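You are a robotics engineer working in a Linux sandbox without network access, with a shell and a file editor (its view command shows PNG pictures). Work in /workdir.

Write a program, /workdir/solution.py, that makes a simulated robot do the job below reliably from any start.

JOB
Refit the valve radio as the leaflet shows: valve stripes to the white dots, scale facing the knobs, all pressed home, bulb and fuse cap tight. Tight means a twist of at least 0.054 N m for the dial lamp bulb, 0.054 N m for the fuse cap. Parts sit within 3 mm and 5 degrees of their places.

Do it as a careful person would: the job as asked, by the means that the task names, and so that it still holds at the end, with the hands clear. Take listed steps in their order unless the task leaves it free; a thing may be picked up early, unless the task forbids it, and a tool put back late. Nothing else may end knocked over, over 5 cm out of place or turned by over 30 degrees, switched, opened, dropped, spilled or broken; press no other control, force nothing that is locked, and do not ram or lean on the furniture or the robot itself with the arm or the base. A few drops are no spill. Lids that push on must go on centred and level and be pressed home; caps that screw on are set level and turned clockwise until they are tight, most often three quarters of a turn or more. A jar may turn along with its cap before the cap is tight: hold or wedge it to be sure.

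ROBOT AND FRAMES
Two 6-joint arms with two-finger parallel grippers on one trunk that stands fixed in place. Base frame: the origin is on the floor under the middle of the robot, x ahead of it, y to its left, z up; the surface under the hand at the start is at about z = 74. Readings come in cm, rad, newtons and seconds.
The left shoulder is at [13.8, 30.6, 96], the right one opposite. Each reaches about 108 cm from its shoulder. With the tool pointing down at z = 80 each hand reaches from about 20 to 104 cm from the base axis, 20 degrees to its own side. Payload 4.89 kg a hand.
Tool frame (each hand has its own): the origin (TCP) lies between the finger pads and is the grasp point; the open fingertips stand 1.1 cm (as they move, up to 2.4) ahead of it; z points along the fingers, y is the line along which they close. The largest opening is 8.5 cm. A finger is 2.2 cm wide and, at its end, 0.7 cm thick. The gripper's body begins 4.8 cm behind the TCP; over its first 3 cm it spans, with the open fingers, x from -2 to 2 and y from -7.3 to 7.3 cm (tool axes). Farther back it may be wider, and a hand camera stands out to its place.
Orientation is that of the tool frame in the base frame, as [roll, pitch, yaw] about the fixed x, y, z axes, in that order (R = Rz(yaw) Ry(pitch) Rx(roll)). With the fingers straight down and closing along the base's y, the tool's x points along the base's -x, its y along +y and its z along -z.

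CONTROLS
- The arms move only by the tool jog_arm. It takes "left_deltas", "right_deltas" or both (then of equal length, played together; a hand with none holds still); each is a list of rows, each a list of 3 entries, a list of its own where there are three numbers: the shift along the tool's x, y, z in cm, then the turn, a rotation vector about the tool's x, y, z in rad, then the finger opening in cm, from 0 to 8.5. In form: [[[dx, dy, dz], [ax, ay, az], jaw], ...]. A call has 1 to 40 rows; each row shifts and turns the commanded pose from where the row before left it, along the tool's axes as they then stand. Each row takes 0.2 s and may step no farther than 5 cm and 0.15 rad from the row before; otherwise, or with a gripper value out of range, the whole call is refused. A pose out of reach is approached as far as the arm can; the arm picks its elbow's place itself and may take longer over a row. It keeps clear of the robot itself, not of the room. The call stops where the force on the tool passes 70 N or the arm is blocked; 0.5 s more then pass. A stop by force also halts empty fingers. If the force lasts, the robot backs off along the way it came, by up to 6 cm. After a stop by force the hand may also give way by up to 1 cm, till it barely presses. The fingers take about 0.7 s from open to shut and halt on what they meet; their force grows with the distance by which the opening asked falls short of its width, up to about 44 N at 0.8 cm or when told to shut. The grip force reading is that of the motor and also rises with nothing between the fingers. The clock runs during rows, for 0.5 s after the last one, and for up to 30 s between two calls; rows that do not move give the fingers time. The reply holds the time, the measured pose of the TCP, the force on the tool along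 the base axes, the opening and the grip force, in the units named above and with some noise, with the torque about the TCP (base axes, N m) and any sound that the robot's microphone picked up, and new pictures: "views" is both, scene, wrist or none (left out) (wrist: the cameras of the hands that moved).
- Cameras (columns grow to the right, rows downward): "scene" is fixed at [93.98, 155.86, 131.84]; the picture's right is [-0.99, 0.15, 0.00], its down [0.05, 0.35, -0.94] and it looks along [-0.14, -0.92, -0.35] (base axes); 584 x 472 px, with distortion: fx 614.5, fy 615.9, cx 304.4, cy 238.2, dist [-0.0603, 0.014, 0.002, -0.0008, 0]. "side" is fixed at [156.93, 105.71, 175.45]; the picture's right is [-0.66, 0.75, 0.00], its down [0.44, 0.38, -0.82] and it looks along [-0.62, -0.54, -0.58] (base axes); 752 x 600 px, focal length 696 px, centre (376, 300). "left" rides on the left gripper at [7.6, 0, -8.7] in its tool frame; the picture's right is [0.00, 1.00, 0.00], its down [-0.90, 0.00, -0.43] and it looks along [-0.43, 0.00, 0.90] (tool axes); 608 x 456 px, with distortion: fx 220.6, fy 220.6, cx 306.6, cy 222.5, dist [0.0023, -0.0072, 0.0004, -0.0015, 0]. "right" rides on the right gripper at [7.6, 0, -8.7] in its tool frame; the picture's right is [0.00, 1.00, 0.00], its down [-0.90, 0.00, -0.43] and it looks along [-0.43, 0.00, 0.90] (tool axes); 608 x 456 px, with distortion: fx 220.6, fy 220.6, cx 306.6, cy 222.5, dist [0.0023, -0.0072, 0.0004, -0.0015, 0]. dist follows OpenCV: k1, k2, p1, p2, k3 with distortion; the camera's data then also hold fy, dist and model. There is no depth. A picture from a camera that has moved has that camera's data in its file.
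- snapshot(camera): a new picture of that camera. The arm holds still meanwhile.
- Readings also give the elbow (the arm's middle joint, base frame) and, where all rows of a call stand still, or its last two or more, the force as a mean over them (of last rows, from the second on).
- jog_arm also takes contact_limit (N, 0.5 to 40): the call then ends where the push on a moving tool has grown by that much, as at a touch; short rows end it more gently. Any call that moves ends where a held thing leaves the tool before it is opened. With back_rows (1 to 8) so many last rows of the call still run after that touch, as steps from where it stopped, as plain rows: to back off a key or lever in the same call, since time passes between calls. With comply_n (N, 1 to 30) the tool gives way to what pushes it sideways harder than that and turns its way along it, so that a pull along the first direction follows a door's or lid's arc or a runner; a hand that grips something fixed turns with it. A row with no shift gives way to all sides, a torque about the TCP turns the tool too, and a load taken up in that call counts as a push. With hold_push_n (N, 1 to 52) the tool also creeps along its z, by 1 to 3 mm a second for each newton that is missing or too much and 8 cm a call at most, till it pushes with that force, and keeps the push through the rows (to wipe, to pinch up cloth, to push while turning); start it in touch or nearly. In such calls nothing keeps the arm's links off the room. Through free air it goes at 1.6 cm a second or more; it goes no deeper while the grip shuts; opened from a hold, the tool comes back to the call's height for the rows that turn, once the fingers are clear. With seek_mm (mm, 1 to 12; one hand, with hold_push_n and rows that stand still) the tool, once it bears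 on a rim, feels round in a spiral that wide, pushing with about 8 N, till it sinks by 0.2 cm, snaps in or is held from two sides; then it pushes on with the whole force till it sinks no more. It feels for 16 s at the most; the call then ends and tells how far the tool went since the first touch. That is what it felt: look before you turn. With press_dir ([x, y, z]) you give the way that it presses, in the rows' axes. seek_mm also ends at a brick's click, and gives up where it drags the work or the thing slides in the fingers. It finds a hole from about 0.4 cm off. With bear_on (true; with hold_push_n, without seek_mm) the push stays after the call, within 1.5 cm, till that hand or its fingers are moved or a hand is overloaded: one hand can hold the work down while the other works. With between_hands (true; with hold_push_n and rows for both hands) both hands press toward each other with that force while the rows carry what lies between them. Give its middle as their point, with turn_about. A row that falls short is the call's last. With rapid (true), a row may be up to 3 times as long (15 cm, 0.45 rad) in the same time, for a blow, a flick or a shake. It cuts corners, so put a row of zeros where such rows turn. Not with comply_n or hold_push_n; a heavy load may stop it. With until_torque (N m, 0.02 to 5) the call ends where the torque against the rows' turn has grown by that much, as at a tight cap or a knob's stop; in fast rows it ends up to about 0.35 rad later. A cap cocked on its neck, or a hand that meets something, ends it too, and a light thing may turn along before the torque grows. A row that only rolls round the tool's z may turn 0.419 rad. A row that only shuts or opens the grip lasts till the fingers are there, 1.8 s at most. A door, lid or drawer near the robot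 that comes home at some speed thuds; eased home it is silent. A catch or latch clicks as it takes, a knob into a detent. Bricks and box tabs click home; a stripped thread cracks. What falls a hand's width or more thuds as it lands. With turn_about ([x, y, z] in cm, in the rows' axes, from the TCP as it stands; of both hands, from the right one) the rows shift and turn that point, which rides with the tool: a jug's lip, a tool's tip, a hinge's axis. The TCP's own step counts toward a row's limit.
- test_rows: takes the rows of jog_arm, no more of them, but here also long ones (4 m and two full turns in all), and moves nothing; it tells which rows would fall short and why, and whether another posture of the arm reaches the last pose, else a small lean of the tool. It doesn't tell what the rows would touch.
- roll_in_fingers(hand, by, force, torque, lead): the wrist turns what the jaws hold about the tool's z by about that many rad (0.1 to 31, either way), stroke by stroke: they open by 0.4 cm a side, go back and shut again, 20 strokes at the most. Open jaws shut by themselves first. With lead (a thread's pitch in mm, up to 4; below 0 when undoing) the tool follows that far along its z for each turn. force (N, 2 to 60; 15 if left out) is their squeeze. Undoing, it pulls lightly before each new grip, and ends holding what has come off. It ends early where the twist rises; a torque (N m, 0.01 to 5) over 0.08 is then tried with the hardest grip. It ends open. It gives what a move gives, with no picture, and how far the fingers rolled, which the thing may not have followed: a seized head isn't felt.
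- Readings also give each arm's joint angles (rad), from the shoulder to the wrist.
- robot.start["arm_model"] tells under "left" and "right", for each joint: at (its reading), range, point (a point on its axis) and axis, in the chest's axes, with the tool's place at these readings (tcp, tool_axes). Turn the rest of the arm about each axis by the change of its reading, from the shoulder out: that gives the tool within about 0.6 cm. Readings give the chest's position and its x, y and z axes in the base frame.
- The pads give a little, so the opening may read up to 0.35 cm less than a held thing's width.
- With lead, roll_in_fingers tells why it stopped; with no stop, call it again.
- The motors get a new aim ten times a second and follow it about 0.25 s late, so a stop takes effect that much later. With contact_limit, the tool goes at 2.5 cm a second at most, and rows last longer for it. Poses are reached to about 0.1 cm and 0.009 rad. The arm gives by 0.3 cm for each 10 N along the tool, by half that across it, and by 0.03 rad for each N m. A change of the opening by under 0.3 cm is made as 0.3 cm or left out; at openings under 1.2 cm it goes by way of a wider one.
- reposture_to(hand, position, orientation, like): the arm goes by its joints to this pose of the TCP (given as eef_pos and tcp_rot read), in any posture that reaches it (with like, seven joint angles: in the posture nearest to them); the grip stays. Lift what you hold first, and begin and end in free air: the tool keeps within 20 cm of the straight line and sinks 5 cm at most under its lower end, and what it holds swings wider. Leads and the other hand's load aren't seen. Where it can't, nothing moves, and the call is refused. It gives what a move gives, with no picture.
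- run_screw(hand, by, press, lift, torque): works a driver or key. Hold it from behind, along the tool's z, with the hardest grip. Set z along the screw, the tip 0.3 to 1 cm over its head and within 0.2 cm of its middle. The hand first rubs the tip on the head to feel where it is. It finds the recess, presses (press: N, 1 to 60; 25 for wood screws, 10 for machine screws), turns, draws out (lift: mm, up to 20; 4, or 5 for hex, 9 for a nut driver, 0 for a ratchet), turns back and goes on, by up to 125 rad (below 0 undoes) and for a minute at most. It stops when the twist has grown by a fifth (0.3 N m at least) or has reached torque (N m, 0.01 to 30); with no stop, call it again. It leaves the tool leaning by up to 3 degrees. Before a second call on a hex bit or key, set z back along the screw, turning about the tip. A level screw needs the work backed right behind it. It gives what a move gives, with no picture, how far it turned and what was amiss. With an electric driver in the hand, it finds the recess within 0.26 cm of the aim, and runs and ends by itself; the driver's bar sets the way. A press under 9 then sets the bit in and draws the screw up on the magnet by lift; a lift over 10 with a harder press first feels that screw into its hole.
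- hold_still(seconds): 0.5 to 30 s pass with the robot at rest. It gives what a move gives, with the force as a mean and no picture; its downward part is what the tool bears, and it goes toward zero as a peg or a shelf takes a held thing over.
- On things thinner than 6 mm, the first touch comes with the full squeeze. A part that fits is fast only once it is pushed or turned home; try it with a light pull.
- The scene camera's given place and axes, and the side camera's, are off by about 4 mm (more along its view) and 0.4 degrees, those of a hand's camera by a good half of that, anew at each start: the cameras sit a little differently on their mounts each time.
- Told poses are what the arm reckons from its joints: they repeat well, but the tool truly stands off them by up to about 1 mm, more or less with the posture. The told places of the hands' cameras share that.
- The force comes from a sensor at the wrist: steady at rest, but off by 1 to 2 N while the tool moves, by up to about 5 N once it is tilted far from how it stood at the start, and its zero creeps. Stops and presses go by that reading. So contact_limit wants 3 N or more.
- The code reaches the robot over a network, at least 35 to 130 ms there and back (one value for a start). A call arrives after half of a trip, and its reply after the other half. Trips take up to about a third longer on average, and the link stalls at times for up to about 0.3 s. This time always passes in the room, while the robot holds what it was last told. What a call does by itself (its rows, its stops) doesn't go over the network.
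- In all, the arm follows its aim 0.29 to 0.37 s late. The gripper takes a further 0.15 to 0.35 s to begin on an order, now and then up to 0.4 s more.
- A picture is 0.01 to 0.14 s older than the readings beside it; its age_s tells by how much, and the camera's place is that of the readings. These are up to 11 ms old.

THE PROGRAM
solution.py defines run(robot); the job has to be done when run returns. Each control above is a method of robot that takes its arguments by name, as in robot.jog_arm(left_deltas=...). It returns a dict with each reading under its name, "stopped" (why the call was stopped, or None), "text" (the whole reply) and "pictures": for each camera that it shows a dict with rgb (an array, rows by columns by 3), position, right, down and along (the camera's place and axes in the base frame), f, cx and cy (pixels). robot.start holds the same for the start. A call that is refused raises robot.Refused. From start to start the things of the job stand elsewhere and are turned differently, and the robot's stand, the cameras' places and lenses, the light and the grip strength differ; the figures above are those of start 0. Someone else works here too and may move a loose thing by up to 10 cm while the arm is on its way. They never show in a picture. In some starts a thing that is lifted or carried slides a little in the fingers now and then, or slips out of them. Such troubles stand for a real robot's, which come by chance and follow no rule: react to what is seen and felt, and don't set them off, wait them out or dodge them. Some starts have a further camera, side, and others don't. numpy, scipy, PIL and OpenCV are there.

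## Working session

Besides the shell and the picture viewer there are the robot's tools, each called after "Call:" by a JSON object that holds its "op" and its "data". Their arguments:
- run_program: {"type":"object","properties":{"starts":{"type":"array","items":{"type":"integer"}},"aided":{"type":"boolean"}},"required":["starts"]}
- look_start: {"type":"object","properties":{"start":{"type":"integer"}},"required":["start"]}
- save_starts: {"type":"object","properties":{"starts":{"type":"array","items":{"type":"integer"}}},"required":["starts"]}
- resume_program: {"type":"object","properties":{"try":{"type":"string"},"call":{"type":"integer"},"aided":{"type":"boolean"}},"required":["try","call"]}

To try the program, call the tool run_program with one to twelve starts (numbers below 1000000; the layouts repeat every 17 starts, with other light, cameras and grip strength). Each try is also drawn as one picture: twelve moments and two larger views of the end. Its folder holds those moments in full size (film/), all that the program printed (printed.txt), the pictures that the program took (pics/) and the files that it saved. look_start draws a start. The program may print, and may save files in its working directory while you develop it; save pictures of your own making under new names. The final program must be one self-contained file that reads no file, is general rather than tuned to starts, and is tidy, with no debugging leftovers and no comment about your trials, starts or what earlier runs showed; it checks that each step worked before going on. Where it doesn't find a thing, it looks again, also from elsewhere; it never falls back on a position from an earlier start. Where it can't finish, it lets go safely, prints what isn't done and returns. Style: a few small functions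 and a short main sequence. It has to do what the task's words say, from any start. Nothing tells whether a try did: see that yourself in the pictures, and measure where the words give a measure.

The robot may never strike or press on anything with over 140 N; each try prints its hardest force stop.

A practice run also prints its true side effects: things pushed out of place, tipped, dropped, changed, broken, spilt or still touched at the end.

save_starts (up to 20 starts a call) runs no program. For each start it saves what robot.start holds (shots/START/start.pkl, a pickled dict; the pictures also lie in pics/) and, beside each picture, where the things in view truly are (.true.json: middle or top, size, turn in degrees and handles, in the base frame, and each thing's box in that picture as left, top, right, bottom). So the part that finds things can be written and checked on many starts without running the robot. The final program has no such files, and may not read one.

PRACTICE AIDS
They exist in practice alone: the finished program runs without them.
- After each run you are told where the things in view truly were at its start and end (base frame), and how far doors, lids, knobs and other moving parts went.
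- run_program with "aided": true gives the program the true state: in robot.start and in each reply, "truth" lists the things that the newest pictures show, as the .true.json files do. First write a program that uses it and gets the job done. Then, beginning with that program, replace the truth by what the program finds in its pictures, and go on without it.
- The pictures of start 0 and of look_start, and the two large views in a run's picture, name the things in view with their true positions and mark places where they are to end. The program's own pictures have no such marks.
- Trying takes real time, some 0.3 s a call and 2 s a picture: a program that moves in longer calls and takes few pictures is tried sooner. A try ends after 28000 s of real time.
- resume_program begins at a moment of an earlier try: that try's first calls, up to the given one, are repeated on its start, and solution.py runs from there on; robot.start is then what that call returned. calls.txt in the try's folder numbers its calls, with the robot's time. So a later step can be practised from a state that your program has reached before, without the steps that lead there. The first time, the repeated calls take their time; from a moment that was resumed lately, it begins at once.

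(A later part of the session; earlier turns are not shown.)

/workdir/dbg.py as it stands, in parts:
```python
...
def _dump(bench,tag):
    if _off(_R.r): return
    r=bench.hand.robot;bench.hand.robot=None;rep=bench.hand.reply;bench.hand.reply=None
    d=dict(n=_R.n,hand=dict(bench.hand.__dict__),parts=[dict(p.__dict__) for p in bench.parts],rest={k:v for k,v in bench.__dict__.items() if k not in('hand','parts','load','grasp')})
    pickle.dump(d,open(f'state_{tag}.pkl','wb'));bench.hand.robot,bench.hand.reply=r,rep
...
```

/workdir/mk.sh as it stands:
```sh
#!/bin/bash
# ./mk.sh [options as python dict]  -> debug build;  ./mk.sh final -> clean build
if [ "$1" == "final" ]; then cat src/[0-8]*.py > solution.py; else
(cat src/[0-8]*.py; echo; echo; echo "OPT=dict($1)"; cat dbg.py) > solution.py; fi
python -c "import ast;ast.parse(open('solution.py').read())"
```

```bash
cd /workdir && cat src/70*.py src/80*.py
```

```text
# ---------------------------------------------------------------- deciding where a part goes next

def seat_move(bench, part, options):
    """The best of the grasps with which the part can go straight into its seat."""
    if part.kind.symmetry and not part.roll_known:
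        return None
    if len(part.kind.bands) > 1:
        options = [replace(grasp, cost=grasp.cost + (1 + grasp.hold[1, 0]) / 2) for grasp in options if grasp.hold[2, 2] < -0.9]
    return next(pairings(bench.solids(part), bench.hand.side, [grasp for grasp in options if grasp.firm], bench.seats(part)), None)


def staging_move(bench, part, options, goals, onward, away, limit):
    """The best move to one of the goals; its cost, which must be below the limit, includes that of the onward moves from there."""
    side, solids, best, tried = bench.hand.side, bench.solids(part), None, []
    goals = [T for T in goals if bench.has_room(part, T, -0.8) and (away is None or np.linalg.norm(T[:3, 3] - away) > 12)]
    costs = np.array([1 + 0.2 * max(0, np.linalg.norm((T[:3, 3] - shoulder(side))[:2]) - 82) for T in goals])
    for move in pairings(solids, side, options, goals, costs):
        if move.cost > limit or len(tried) > (5 if best else 14):
            break
        if not any(move.goal is T for T in tried):
            tried.append(move.goal)
            here = part.T, part.roll_known
            part.T, part.roll_known = move.goal, True
            further = grasps(solids, side, part)
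            for step in onward:
                after = step(bench, part, further)
                if after and move.cost + after.cost < limit:
                    best, limit = replace(move, cost=move.cost + after.cost), move.cost + after.cost - 0.3
                if after:
                    break
            part.T, part.roll_known = here
    return best


def hole_move(bench, part, options, away=None, limit=20.0):
    """The same for standing the part in a hole of the rack."""
    holes = [T @ turn(Z * roll) for T in bench.stands(part) for roll in compass(4 if part.name == "coil can" else 12)]
    if part.name == "capacitor" and not part.roll_known:
        options = [grasp for grasp in options if shows_pins(grasp)] or options
    return staging_move(bench, part, options, holes if part.kind.pins else [], [seat_move], away, limit)


def shows_pins(grasp):
    eye = apply(grasp.hold, CAMERA[:3, 3])
    return np.hypot(eye[0], eye[1]) > 1.6 * eye[2]


def rest_move(bench, part, options, T, away=None, limit=20.0):
    """The same for laying the part, now at T, down elsewhere, turned about the upright only."""
    tilt = pose(rotation=T[:3, :3]) @ shift(z=-part.kind.height / 2)
    resting = shift(z=-min(apply(tilt, piece)[:, 2].min() for piece in part.kind.pieces)) @ tilt
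    goals = [flat(*spot, yaw) @ resting for spot in bench.free_spots(part) for yaw in compass(12)]
    return staging_move(bench, part, options, goals, [seat_move, hole_move], away, limit)


def next_move(bench, part, options, T, away=None):
    """The first move on the cheapest way to the part's seat, and whether it ends there."""
    best = direct = seat_move(bench, part, options) if away is None else None
    best = hole_move(bench, part, options, away, best.cost - 1 if best else 20.0) or best
    if not (is_upright(T) and part.kind.pins):
        best = rest_move(bench, part, options, T, away, best.cost - 1.5 if best else 20.0) or best
    return best, best is direct


# ---------------------------------------------------------------- picking and placing

def pick(bench, part, grasp, views):
    hand = bench.hand
    hand.jaw = grasp.width + 2 * grasp.slack
    travel(bench, backed_off(part.T @ grasp.hold, HOVER))
    view = hand.look()
    bench.track(view)
    T, rating = refit(views + [view], part.kind, part.T, bench.solids(part))
    if best_views([view], part.middle, 1) and likeness([view], part.kind, T) < 0.15 or gap(T, part.T)[0] > 0.6:
        raise Trouble("it is no longer where it was")
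    tool = T @ grasp.hold
    hand.line(backed_off(tool, HOVER - 1), rest=1)
    hand.settle(backed_off(tool, HOVER - 1))
    if not hand.play(between(hand.tool, backed_off(tool, 1.5), 0.5) + between(backed_off(tool, 1.5), tool, 0.25), contact_limit=6):
        raise Trouble("the fingers met something on their way down")
    hand.settle(tool)
    hand.grip(grasp.width - 1.2)
    if abs(hand.opening - grasp.width) > 0.4:
        hand.grip(grasp.width + 2 * grasp.slack)
        raise Trouble("the fingers did not close on it")
    bench.load, bench.grasp, part.T = part, replace(grasp, width=hand.opening), None
    bench.gripped = hand.look()
    hand.play(between(hand.tool, shift(z=1.6) @ tool, 0.5) + between(shift(z=1.6) @ tool, shift(z=HOVER) @ tool, 2.0))
    check_load(bench)


def check_load(bench):
    if bench.hand.opening < bench.grasp.width - 0.35:
        raise Trouble("it slipped out of the fingers")


def measure_load(bench):
    """Corrects the hold, and the near fixtures, by a picture."""
    hand, part, grasp = bench.hand, bench.load, bench.grasp
    view, kind = hand.look(), part.kind
    check_load(bench)
    start = view.tool @ inverse(grasp.hold)
    pivot = view.tool @ shift(z=fingertip(grasp.width) - 1)
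    spins = 0.1 * (kind.symmetry > 0 and not kind.square and shows_pins(grasp)) + 1e-4
    place = lambda n, view=None: pivot @ shift(n[0], 0, n[1]) @ turn(Y * n[2]) @ inverse(pivot) @ start @ turn(Z * n[3])
    n, share = fit_edges([view], kind.pieces, place, (0.03, 0.03, 0.01, spins), (4, 2.5, 2, 2))
    n *= part.name != "scale"
    T = place(n)
    if kind.symmetry and not kind.square:
        roll = pin_roll([view], kind, T) if shows_pins(grasp) else stripe_roll([view], T) if kind.symmetry == 1 else None
        if roll is not None:
            T, part.roll_known = T @ turn(Z * roll), True
    grasp.hold = inverse(T) @ view.tool
    bench.track(view)


def let_go(bench):
    hand, part, grasp = bench.hand, bench.load, bench.grasp
    part.T, bench.load = hand.tool @ inverse(grasp.hold), None
    hand.grip(grasp.width + 0.8)
    hand.play(between(hand.tool, backed_off(hand.tool, 1.5), 0.75) + between(backed_off(hand.tool, 1.5), backed_off(hand.tool, HOVER), 2.5))


def ease_down(hand, home, depth, touch, push):
    """Lowers the tool toward the height home, giving way sideways, till the force is touch or, once it is well in, push.

    Gives the height over home at which it ends, and the way from the TCP to where it then bears."""
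    hand.rest()
    force0, torque0, snaps = hand.force, hand.torque, hand.snaps
    for _ in range(60):
        force, height = hand.force - force0, hand.tool[2, 3] - home
        limit, room = (push, height) if height < depth - 0.45 else (touch, height - depth)
        if force[2] > limit or height < -0.7 or hand.snaps > snaps and force[2] > 10:
            break
        sideways = (0.012 * force * (abs(force) > 0.8)).clip(-0.1, 0.1)[:2]
        if force[2] < 1.5 and room > 0.6:
            hand.line(shift(*sideways, 0.3 - room) @ hand.tool, 0.2, rest=1, contact_limit=4)
        else:
            hand.line(shift(*sideways, -np.clip(0.025 * (limit + 1 - force[2]), 0.1, 0.25)) @ hand.tool, rest=1)
    lever = 100 * np.cross(Z, hand.torque - torque0) / max(force[2], 1)
    hand.line(shift(z=0.022 * max(0, force[2] - 2)) @ hand.tool)
    return height, lever


def set_in(bench, goal, depth, free, touch, push):
    """Feels the held part into the place at goal. Where it lands on a rim, it tries away from a caught end, or round about."""
    hand, offset = bench.hand, np.zeros(3)
    around = [radius * heading(angle + radius) for radius, count in ((0.2, 6), (0.38, 10)) for angle in compass(count)]
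    for _ in range(17):
        tool = shift(*offset) @ goal @ bench.grasp.hold
        hand.line(shift(z=free) @ tool, 1.5, rest=1)
        hand.settle(shift(z=free) @ tool)
        height, lever = ease_down(hand, tool[2, 3], depth, touch, push)
        check_load(bench)
        if -0.5 < height < (depth - 0.45 if push > touch else 0.35):
            return
        hand.line(shift(z=free - height) @ hand.tool, 0.5)
        if height < depth - 0.45 or not around:
            break
        end = lever @ goal[:3, 0] if bench.load.kind.half[0] > 5 else 0
        offset = offset - 0.14 * np.sign(end) * goal[:3, 0] if abs(end) > 5 else around.pop(0)
    raise Trouble("it did not go in")


def from_above(bench, part, height, opening, rolls=(0,), tilts=(0,)):
    """A roomy tool pose that has the fingertips at this height of the seated part."""
    side, solids = bench.hand.side, bench.solids(*[other for other in bench.parts if other.place == part.place])
    for tilt in tilts:
        tools = np.array([bench.seats(part)[0] @ flat(0, 0, height, yaw) @ turn(X * (np.pi + tilt)) @ shift(z=-fingertip(opening))
                          for yaw in compass(24)])
        room = np.min([approach_clearance(solids, side, tools @ turn(Z * roll), gripper_balls(opening)) for roll in rolls], 0)
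        if room.max() > 0:
            wrist = backward(side, np.r_[tools, [bench.hand.tool]])[0][:, 5]
            return tools[np.argmax(np.where(room > 0, room.clip(None, 1.0), -9) - 0.05 * abs(wrist[:-1] - wrist[-1]))]
    raise Trouble("the hand has no room over it")


def press_home(bench, part):
    """Presses on the part's top with shut fingers."""
    hand, tool = bench.hand, from_above(bench, part, part.kind.height, 0.0, tilts=(0, 0.15, 0.3))
    hand.grip(0.0)
    travel(bench, shift(z=2.5) @ tool)
    hand.line(shift(z=1.0) @ tool, 0.5, rest=1, contact_limit=6)
    snaps = hand.snaps
    height, _ = ease_down(hand, tool[2, 3], 1.5, 15, 38)
    hand.line(shift(z=3) @ tool, 1.0)
    if hand.snaps == snaps and not -0.4 < height < 0.22:
        raise Trouble("it does not sit home")


def deliver(bench, move, to_seat, away=None):
    """Takes the held part to the move's goal, or to a better one if it turns out to sit otherwise in the fingers."""
    part, hand, solids = bench.load, bench.hand, bench.solids()
    for _ in range(3):
        frame = "deck" if to_seat else "rack"
        in_hole = is_upright(move.goal) and part.kind.pins
        depth, free, touch = (part.depth, part.free, part.touch) if to_seat else (PIN, PIN + 0.4, 3) if in_hole else (1, 0.6, 2.2)
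        push = touch if not (to_seat and part.pressed) else 27 if move.hold[2, 2] < -0.8 else 12
        local = inverse(bench.frames[frame]) @ move.goal
        travel(bench, shift(z=free + 1.2) @ move.goal @ bench.grasp.hold)
        measure_load(bench)
        goal = bench.frames[frame] @ local
        if not part.kind.square and not (to_seat and part.kind.symmetry):
            goal = goal @ turn(Z * yaw_of(move.hold @ inverse(bench.grasp.hold)))
        tool = goal @ bench.grasp.hold
        better = not to_seat and away is None and part.name == "capacitor" and seat_move(bench, part, [bench.grasp])
        room = approach_clearance(solids, hand.side, tool[None], gripper_balls(move.width + 0.6))[0]
        if not better and gap(tool, hand.tool)[1] < 0.3 and room > -0.1:
            snaps = hand.snaps
            set_in(bench, goal, depth, free, touch, push)
            let_go(bench)
            if to_seat and part.pressed and hand.snaps == snaps:
                press_home(bench, part)
            return to_seat
        move, to_seat = next_move(bench, part, [bench.grasp], goal, away)
        if move is None:
            break
    raise Trouble("there is no place to which this hold can take it")


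# ---------------------------------------------------------------- freeing a part that can't be grasped

def drag_tools(bench, part, start, stroke):
    """A pose in which the shut fingertips bear on the lying part's top, and which stays clear over the stroke."""
    kind, side = part.kind, bench.hand.side
    point = apply(start, Z * (kind.height / 2 + (0.6 if len(kind.bands) < 2 else -0.6) * bool(kind.pins)))
    point[2] = 2 * point[2] - bench.floor(point)
    if not kind.square and abs(unit(stroke) @ start[:3, 2]) < 0.5:
        point -= unit(stroke) * min(0.5, np.linalg.norm(stroke) / 4)
    choices = list(itertools.product(np.radians((0, 15, 30, 40, 50)), compass(24), (0, np.pi)))
    tools = np.array([shift(*point) @ turn(Z * yaw) @ turn(Y * -tilt) @ turn(X * np.pi) @ shift(1.1 * (tilt > 0), 0, -fingertip(0)) @ turn(Z * camera)
                      for tilt, yaw, camera in choices])
    room = np.min([approach_clearance(bench.solids(part), side, shift(*stroke * k - 0.15 * Z) @ tools, gripper_balls(0)) for k in (0, 0.5, 1)], 0)
    costs = np.array([tilt for tilt, _, _ in choices]) + 0.3 * abs(tools[:, :3, 1] @ start[:3, 2]) + (0.5 - room).clip(0)
    costs += strain(backward(side, tools)[0]) / 3
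    return tools[np.where(room > 0, costs, np.inf).argmin()] if (room > 0).any() else None


def drag_plan(bench, part):
    """The first stroke of the shortest drag, along or across the part, after which it can be grasped."""
    along = unit(part.T[:3, 2] * (1, 1, 0))
    across, solids = np.cross(Z, along), bench.solids(part)
    steps = itertools.product((0, 0.8, -0.8, 1.5, -1.5, 2.5, -2.5, 4, -4), (0, *(s * d for d in (1.5, 3, 5, 7, 10, 13, 17, 22) for s in (1, -1))))
    plans = [legs for a, b in sorted(steps, key=lambda step: 2.5 * abs(step[0]) + abs(step[1]))[1:]
             for legs in ([[a * across, b * along], [b * along, a * across]] if a and b else [[a * across + b * along]])]
    gearing = lambda leg: 1 if part.kind.square or abs(leg @ along) > 0.1 else 2
    for legs in plans:
        stops = [shift(*offset) @ part.T for offset in np.cumsum([0 * Z] + legs, 0)]
        way = [T for A, B in zip(stops, stops[1:]) for T in between(A, B, 1.5)]
        if bench.on_table(middle_of(part.kind, stops[-1])) and all(bench.has_room(part, T, 0.3) for T in way):
            if any(grasp.slack > 0.3 for grasp in grasps(solids, bench.hand.side, replace(part, T=stops[-1]))):
                strokes = [leg * gearing(leg) * min(1, 1.6 / np.linalg.norm(leg)) ** (gearing(leg) - 1) for leg in legs]
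                tools = [drag_tools(bench, part, T, stroke) for T, stroke in zip(stops, strokes)]
                if all(tool is not None for tool in tools):
                    return tools[0], strokes[0], strokes[0] / gearing(legs[0])
    return None


def drag(bench, part, tool, stroke, result):
    hand = bench.hand
    hand.jaw = 0.0
    travel(bench, shift(z=3) @ tool)
    hand.line(shift(z=0.6) @ tool, 1.0, rest=1)
    if hand.line(shift(z=-0.5) @ tool, 0.1, contact_limit=3):
        raise Trouble("the fingertips did not find it")
    end = shift(*stroke) @ hand.tool
    hand.play([hand.tool] * 3 + between(hand.tool, end, max(0.2, np.linalg.norm(stroke) / 30)) + [end] * 2,
              hold_push_n=4, press_dir=(-hand.tool[2, :3]).tolist())
    part.T, part.roll_known = shift(*result) @ part.T, False
    hand.play(between(hand.tool, shift(z=0.6) @ hand.tool, 0.2) + [shift(z=3) @ hand.tool])


def advance(bench, part, away=None):
    """Handles the part once: drags it free, clears a neighbour away or carries it on. Tells whether it is in its seat."""
    views = inspect(bench, part)
    options = grasps(bench.solids(part), bench.hand.side, part)
    move, to_seat = next_move(bench, part, options, part.T, away)
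    if move:
        pick(bench, part, move, views)
        return deliver(bench, move, to_seat, away)
    plan = None if is_upright(part.T) or len(options) > 30 else drag_plan(bench, part)
    if plan:
        drag(bench, part, *plan)
        return False
    others = [other for other in bench.parts if other is not part and other.T is not None and not other.fitted]
    nearest = min(others, key=lambda other: distances([body(other.kind, other.T)], part.middle[None], 20)[0], default=None)
    if away is not None or nearest is None or np.linalg.norm(nearest.middle - part.middle) > 14:
        raise Trouble("the fingers can't get at it")
    advance(bench, nearest, part.middle)
    return False


# ---------------------------------------------------------------- screwing and the main sequence

def screw_tight(bench, part):
    """Screws in the part that rests on its holder, and ends with a measured twist."""
    hand, kind = bench.hand, part.kind
    width = kind.widths[0]
    tool = from_above(bench, part, kind.grip[1] - 0.9, width + 0.8, np.linspace(-0.1, 1.7, 10))
    hand.jaw = width + 1.4
    travel(bench, shift(z=HOVER) @ tool)
    view = hand.look()
    if likeness([view], kind, bench.seats(part)[0]) < 0.15:
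        raise Trouble("it does not stand on its holder")
    hand.line(tool, 1.0, rest=1, contact_limit=6)
    hand.settle(tool)
    for _ in range(4):
        hand.read(hand.robot.roll_in_fingers(hand=hand.name, by=8, force=20, torque=0.07, lead=2))
        if hand.stopped:
            break
    hand.rest()
    zero = hand.torque[2]
    hand.grip(width - 0.3)
    for _ in range(40):
        hand.play([hand.tool @ turn(Z * 0.03)] * 2)
        if hand.torque[2] - zero > 0.085:
            break
    tight = hand.torque[2] - zero > 0.085 and tool[2, 3] - hand.tool[2, 3] > 0.3
    hand.grip(width + 1.0)
    hand.line(shift(z=HOVER) @ hand.tool, 2.0)
    if not tight:
        raise Trouble("it did not get tight")


def recover(bench):
    """Gets the hand empty and clear after a step went wrong."""
    hand, part = bench.hand, bench.load
    if part and hand.opening > bench.grasp.width - 0.35:
        T = hand.tool @ inverse(bench.grasp.hold)
        move = hole_move(bench, part, [bench.grasp]) or rest_move(bench, part, [bench.grasp], T)
        if move:
            deliver(bench, move, False, away=np.zeros(3))
            return
    bench.load = None
    hand.line(backed_off(hand.tool, max(0.0, 86 - hand.tool[2, 3])), 1.5)
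    if part:
        search(bench, part, hand.tool[:3, 3])


def fit(bench, part):
    for _ in range(14):
        try:
            if advance(bench, part):
                if part.name in ("bulb", "fuse cap"):
                    screw_tight(bench, part)
                part.fitted = True
                return
        except Trouble as trouble:
            print(f"{part.name}: {trouble}; trying again")
            try:
                recover(bench)
            except Trouble as trouble:
                print(f"{part.name}: {trouble}")
    raise Trouble(f"the {part.name} could not be fitted")


def run(robot):
    bench = None
    try:
        bench = overview([Hand(robot, "left"), Hand(robot, "right")])
        calibrate(bench)
        survey(bench)
        for part in bench.parts:
            fit(bench, part)
    except Trouble as trouble:
        print(f"Stopped: {trouble}.")
    if bench:
        bench.hand.line(shift(z=max(0.0, 100 - bench.hand.tool[2, 3])) @ bench.hand.tool)
        print("Not fitted:", ", ".join(part.name for part in bench.parts if not part.fitted) or "nothing")
```

```bash
cd /workdir && sed -i "s/if k not in('hand','parts','load','grasp')/if k not in('hand','parts','load','grasp','gripped')/" dbg.py && ./mk.sh "upto=19" && cat ed.py rp.py calls.py fake.py && ls runs | tail -8
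```

```text
def sub(f,a,b,n=1):
    import glob
    f=glob.glob(f'/workdir/src/{f}*')[0] if f[0].isdigit() else f
    s=open(f).read();assert s.count(a)>=1,(f,a);assert n==0 or s.count(a)==n,(f,a,s.count(a));open(f,'w').write(s.replace(a,b))
def fn(f,name,new):
    "replace a top-level def (or a method if name starts with '.')"
    import glob,re
    f=glob.glob(f'/workdir/src/{f}*')[0];s=open(f).read()
    if name[0]=='.': m=re.search(r'^    def %s\(.*?(?=^    (def |@)|^\S|\Z)'%name[1:],s,re.S|re.M);tail='\n\n' if re.match(r'    \S',s[m.end():]) else '\n\n\n'
    else: m=re.search(r'^def %s\(.*?(?=^(def |@|class |# ---|[A-Z_]+ = )|\Z)'%name,s,re.S|re.M);tail='\n\n\n'
    open(f,'w').write(s[:m.start()]+(new.strip('\n')+tail if new else '')+s[m.end():])
import replay,numpy as np,cv2,sys,pickle,glob,time
from mont import mont
G=replay.env();globals().update({k:v for k,v in G.items() if k[:2]!='__'});P=G['_p']
def label(im,t): im=im.copy();cv2.putText(im,str(t),(3,13),0,.42,(0,0,0),3);cv2.putText(im,str(t),(3,13),0,.42,(0,255,255),1);return im
def draw(view,items=(),zoom=3,half=None,centre=None,gamma=.7):
    im=(255*(view.rgb/255)**gamma).astype('u1')[:,:,::-1]
    if half:
        c=np.round(view.project(np.array(centre,float))).astype(int);o=c-half
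        im=cv2.warpAffine(im,np.array([[1.,0,-o[0]],[0,1,-o[1]]]),(2*half,2*half))
    else:o=np.zeros(2)
    im=cv2.resize(im,None,fx=zoom,fy=zoom,interpolation=cv2.INTER_CUBIC)
    for pieces,T in items:
        pts,n=outline(view,pieces,T)
        for u in (view.project(apply(T,pts))-o+.5)*zoom-.5:
            if 0<=u[0]<im.shape[1]-1 and 0<=u[1]<im.shape[0]-1: im[int(u[1]+.5),int(u[0]+.5)]=(0,255,0)
    return im
def pk(f): return pickle.load(open(f,'rb'))
def RUN(n,s=''): return glob.glob(f'runs/{n:03d}_start{s}'+('*' if s=='' else ''))[0]
import replay,sys,glob,numpy as np
np.set_printoptions(precision=2,suppress=True,linewidth=200)
run=glob.glob('runs/%03d_start%s'%(int(sys.argv[1]),sys.argv[2]))[0];a,b=int(sys.argv[3]),int(sys.argv[4])
h='right' if int(sys.argv[2])%17 in(5,9) else 'left'
for n,name,kw,d in replay.load(run):
    if a<=n<=b:
        if name=='snapshot': print(n,'snap');continue
        rows=kw.get(h+'_deltas',[])
        print(n,name[:4],len(rows),rows and round(rows[-1][2],2),{k:v for k,v in kw.items() if 'deltas' not in k and k not in('press_dir','hand')} or '','p',np.array(d[h+'_eef_pos']),'F',np.array(d[h+'_wrist_force']),'T',np.array(d[h+'_torque']).round(3).tolist(),'o',d[h+'_opening'],d[h+'_grasp_force'],(d.get('stopped') or '')[:60],*[l[:150] for l in d['text'].split('\n') if name!='jog_arm' and name!='hold_still' and not l.startswith(('left','right','chest','time')) or l.startswith('heard')])
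"kinematic dry run of the planning on the stored scenes"
from rp import *
import traceback
class Replay:
    class Refused(Exception): pass
    def __init__(s,side):
        s.T=aimed((60,40*side,116),-Z,-X);s.side=side;s.nm='left' if side>0 else 'right';s.jaw=8.5;s.t=0;s.bench=None;s.start=s.rep()
    def rep(s,stop=None):
        n=s.nm;return {'time':s.t,'stopped':stop,n+'_eef_pos':s.T[:3,3],n+'_tcp_rot':Rotation.from_matrix(s.T[:3,:3]).as_euler('xyz'),n+'_opening':s.jaw,n+'_grasp_force':0,n+'_wrist_force':np.zeros(3),n+'_torque':np.zeros(3),'pictures':{},'text':''}
    def jog_arm(s,**k):
        rows=k[s.nm+'_deltas'];assert 1<=len(rows)<=40
        for d,a,j in rows:
            assert np.linalg.norm(d)<=5 and np.linalg.norm(a)<=.15,(d,a)
            s.T=s.T@pose(d,Rotation.from_rotvec(a).as_matrix())
            if not backward(s.side,s.T[None])[1][0]: print('UNREACHABLE ROW',s.T[:3,3])
            s.jaw=j if j>=s.width else s.width
            if j>=s.width: s.width=0
        s.t+=.2*len(rows)+.6
        return s.rep()
    width=0
    def hold_still(s,seconds): s.t+=seconds;return s.rep()
def go(s,quiet=True):
    d=pk(f'v/scene{s}.pkl');side=1 if d['deck'][1,3]>0 else -1
    F=Replay(side);R=G['_Rec'](F);G['_R']=R;hand=Hand(R,F.nm);b=Bench(hand);F.bench=b
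    b.frames=dict(deck=d['deck'],rack=d['rack'],tray=d['tray'],spare=d['spare'],leaflet=d['leaf']);b.bystanders=[post(d['spare'],2.5,y,1.9,6) for y in(-9.2,0,9.2)]
    left=list(d['parts']);used=set()
    for p in b.parts:
        k=[i for i,q in enumerate(left) if q[0]==p.name]
        if k: p.T=left.pop(k[0])[1]
        else:
            for i,T in enumerate(b.stands(p)):
                if (p.name,i) not in used: used.add((p.name,i));p.T=T;break
    feet = [apply(T, patch(0, 0, *FIXTURES[name][3:])) for name, T in b.frames.items()]
    b.rim = cv2.convexHull(np.float32(np.vstack(feet + [part.middle for part in b.parts if part.T is not None])[:, :2]))
    ev=[];log=[]
    if quiet: G['_log']=lambda *a:(log.append(a),ev.append('!'+str(a[2])[:30]) if a[0]=='!!' else 0)
    def inspect(bench,part):
        look_at(bench,part.middle,Z*18)
        if part.kind.square or not part.kind.symmetry or is_upright(part.T)==(part.kind.symmetry==1): part.roll_known=True
        return []
    def ease_down(hand,home,*a): hand.line(shift(z=home-hand.tool[2,3])@hand.tool);return 0,np.zeros(3)
    def measure_load(bench):
        if bench.load.name=='capacitor' and shows_pins(bench.grasp): bench.load.roll_known=True
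    def drag(bench,part,tool,stroke,result):
        hand.jaw=0;travel(bench,shift(z=3)@tool);hand.line(shift(*stroke)@hand.tool);part.T,part.roll_known=shift(*result)@part.T,False;ev.append('drag%.0f'%np.linalg.norm(result))
    def pick(bench,part,grasp,views):
        ev.append('%s%.0f'%(part.name[:3] if part is not cur else '',np.degrees(np.arccos(np.clip(-grasp.hold[2,2],-1,1)))))
        F.width=0;hand.jaw=grasp.width+2*grasp.slack;travel(bench,backed_off(part.T@grasp.hold,HOVER));hand.line(part.T@grasp.hold);F.width=grasp.width;hand.grip(grasp.width-1.2)
        bench.load,bench.grasp,part.T=part,replace(grasp,width=hand.opening),None;hand.line(shift(z=HOVER)@hand.tool)
    Hand.look=lambda s:None;Bench.track=lambda s,v:None
    G.update(inspect=inspect,ease_down=ease_down,measure_load=measure_load,drag=drag,pick=pick,screw_tight=lambda *a:None)
    out=[];t0=time.process_time()
    for cur in b.parts:
        del ev[:]
        try: fit(b,cur)
        except Trouble as e: ev.append('FAIL');cur.T=b.seats(cur)[0];cur.fitted=True;b.load=None
        if ev!=['0']: out.append(cur.name[:3]+':'+','.join(ev[:6]+ev[6:][-1:]))
    print(s,*out,'t%.0f cpu%.0f'%(F.t,time.process_time()-t0),flush=True)
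    return b
G['print']=lambda *a:None if 'again' in str(a) else print(*a)
if __name__=='__main__':
    for s in sys.argv[1:]:
        try: go(int(s.strip('v')),'v' not in s)
        except Exception: traceback.print_exc()
020_start12
020_start9
021_start12
021_start9
022_start12
022_start9
023_start12
023_start9
```

Call:
{"op": "run_program", "data": {"starts": [12,9], "aided": true}}

```text
start 12: the program ran to its end; ended at 110 s after 55 calls; force stops 0; side effects: none; picture: runs/024_start12/film.png
truly, at the start (base frame, cm): radio chassis middle [73.4, 28.5, 78.8], turned -135.0 degrees; mains fuse middle [41.6, 16.6, 76.4], turned -132.0 degrees; tuning scale middle [41.2, 8.7, 81.2], turned 138.0 degrees; rectifier valve middle [102.2, 40.1, 75.5], turned -172.0 degrees; output valve middle [107.4, 53.1, 75.5], turned -45.0 degrees; detector valve middle [82.9, 52.8, 78.7], turned 164.0 degrees; amplifier valve middle [97.2, 34.7, 75.4], turned 26.0 degrees; mixer valve middle [72.3, 57.0, 75.4], turned -141.0 degrees; square coil can middle [73.3, 49.0, 75.5], turned 46.0 degrees; square coil can middle [76.7, 66.0, 75.5], turned -137.0 degrees; smoothing capacitor middle [87.7, 57.3, 78.6], turned -45.0 degrees; voltage plug middle [92.3, 61.6, 76.8], turned -72.0 degrees; telescopic aerial middle [102.7, 51.1, 80.1], turned -45.0 degrees; round screening can middle [57.4, 9.6, 79.5], turned -132.0 degrees; round screening can middle [53.2, 4.9, 79.5], turned -132.0 degrees; control knob middle [52.7, 13.4, 77.1], turned -132.0 degrees
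truly, at the end (base frame, cm): radio chassis middle [73.4, 28.5, 78.8], turned -135.0 degrees; mains fuse middle [41.6, 16.6, 76.4], turned -132.0 degrees; tuning scale middle [41.2, 8.7, 81.2], turned 138.0 degrees; rectifier valve middle [102.2, 40.1, 75.5], turned -172.0 degrees; output valve middle [107.4, 53.1, 75.5], turned -45.0 degrees; detector valve middle [82.9, 52.8, 78.7], turned 164.0 degrees; amplifier valve middle [97.2, 34.7, 75.4], turned 26.0 degrees; mixer valve middle [72.3, 57.0, 75.4], turned -141.0 degrees; square coil can middle [73.3, 49.0, 75.5], turned 46.0 degrees; square coil can middle [76.7, 66.0, 75.5], turned -137.0 degrees; smoothing capacitor middle [87.7, 57.3, 78.6], turned -45.0 degrees; voltage plug middle [92.3, 61.6, 76.8], turned -72.0 degrees; telescopic aerial middle [102.7, 51.1, 80.1], turned -45.0 degrees; round screening can middle [57.4, 9.6, 79.5], turned -132.0 degrees; round screening can middle [53.2, 4.9, 79.5], turned -132.0 degrees; control knob middle [52.7, 13.4, 77.1], turned -132.0 degrees
aerial: the camera can't get there; trying again
aerial: the camera can't get there; trying again
aerial: the camera can't get there; trying again
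aerial: the camera can't get there; trying again
aerial: the camera can't get there; trying again
aerial: the camera can't get there; trying again
aerial: the camera can't get there; trying again
aerial: the camera can't get there; trying again
aerial: the camera can't get there; trying again
aerial: the camera can't get there; trying again
aerial: the camera can't get there; trying again
aerial: the camera can't get there; trying again
aerial: the camera can't get there; trying again
aerial: the camera can't get there; trying again
                                                       ~~~^^^^^^^^^^^^
  File "solution.py", line 1719, in g
    try: r=f(*a,**k)
           ~^^^^^^^^
  File "solution.py", line 1655, in fit
    raise Trouble(f"the {part.name} could not be fitted")
<run_path>.Trouble: the aerial could not be fitted

calls 55 time 109.6 cpu 36

start 9: the program ran to its end; ended at 387 s after 228 calls; force stops 0; side effects: none; picture: runs/024_start9/film.png
truly, at the start (base frame, cm): radio chassis middle [69.9, -32.9, 78.8], turned 94.0 degrees; mains fuse middle [40.8, -24.5, 76.4], turned -176.0 degrees; tuning scale middle [35.0, -30.0, 81.2], turned 94.0 degrees; rectifier valve middle [102.5, -41.5, 79.6], turned -90.0 degrees; output valve middle [110.6, -48.4, 75.5], turned -25.0 degrees; detector valve middle [85.5, -41.4, 75.4], turned -122.0 degrees; amplifier valve middle [102.8, -34.3, 78.7], turned 57.0 degrees; mixer valve middle [102.0, -53.7, 75.4], turned 101.0 degrees; square coil can middle [91.5, -12.3, 75.5], turned -35.0 degrees; square coil can middle [87.7, -49.6, 75.5], turned -106.0 degrees; smoothing capacitor middle [91.1, -42.8, 75.5], turned -117.0 degrees; voltage plug middle [89.5, -23.9, 75.0],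 turned 22.0 degrees; telescopic aerial middle [108.8, -41.5, 80.1], turned -90.0 degrees; round screening can middle [47.2, -40.6, 79.5], turned -176.0 degrees; round screening can middle [41.0, -41.1, 79.5], turned -176.0 degrees; control knob middle [46.5, -34.6, 77.1], turned -176.0 degrees
truly, at the end (base frame, cm): radio chassis middle [69.9, -32.9, 78.8], turned 94.0 degrees; mains fuse middle [40.8, -24.5, 76.4], turned -176.0 degrees; tuning scale middle [59.8, -30.6, 83.6], turned 94.0 degrees; rectifier valve middle [102.5, -41.5, 79.6], turned -90.0 degrees; output valve middle [110.6, -48.4, 75.5], turned -25.0 degrees; detector valve middle [85.5, -41.4, 75.4], turned -122.0 degrees; amplifier valve middle [102.8, -34.3, 78.7], turned 57.0 degrees; mixer valve middle [102.0, -53.7, 75.4], turned 101.0 degrees; square coil can middle [91.5, -12.3, 75.5], turned -35.0 degrees; square coil can middle [87.7, -49.6, 75.5], turned -106.0 degrees; smoothing capacitor middle [91.1, -42.8, 75.5], turned -117.0 degrees; voltage plug middle [89.5, -23.9, 75.0], turned 22.0 degrees; telescopic aerial middle [61.7, -48.6, 82.4], turned -101.0 degrees; round screening can middle [47.2, -40.6, 79.5], turned -176.0 degrees; round screening can middle [41.0, -41.1, 79.5], turned -176.0 degrees; control knob middle [46.5, -34.6, 77.1], turned -176.0 degrees
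coil can: it is no longer where it was; trying again
coil can: it is no longer where it was; trying again
coil can: it is no longer where it was; trying again
coil can: it is no longer where it was; trying again
coil can: it is no longer where it was; trying again
coil can: it is no longer where it was; trying again
coil can: it is no longer where it was; trying again
coil can: it is no longer where it was; trying again
coil can: it is no longer where it was; trying again
coil can: it is no longer where it was; trying again
coil can: it is no longer where it was; trying again
coil can: it is no longer where it was; trying again
coil can: it is no longer where it was; trying again
coil can: it is no longer where it was; trying again
                                                     ~~~^^^^^^^^^^^^
  File "solution.py", line 1719, in g
    try: r=f(*a,**k)
           ~^^^^^^^^
  File "solution.py", line 1655, in fit
    raise Trouble(f"the {part.name} could not be fitted")
<run_path>.Trouble: the coil can could not be fitted

calls 228 time 387.3 cpu 46
```

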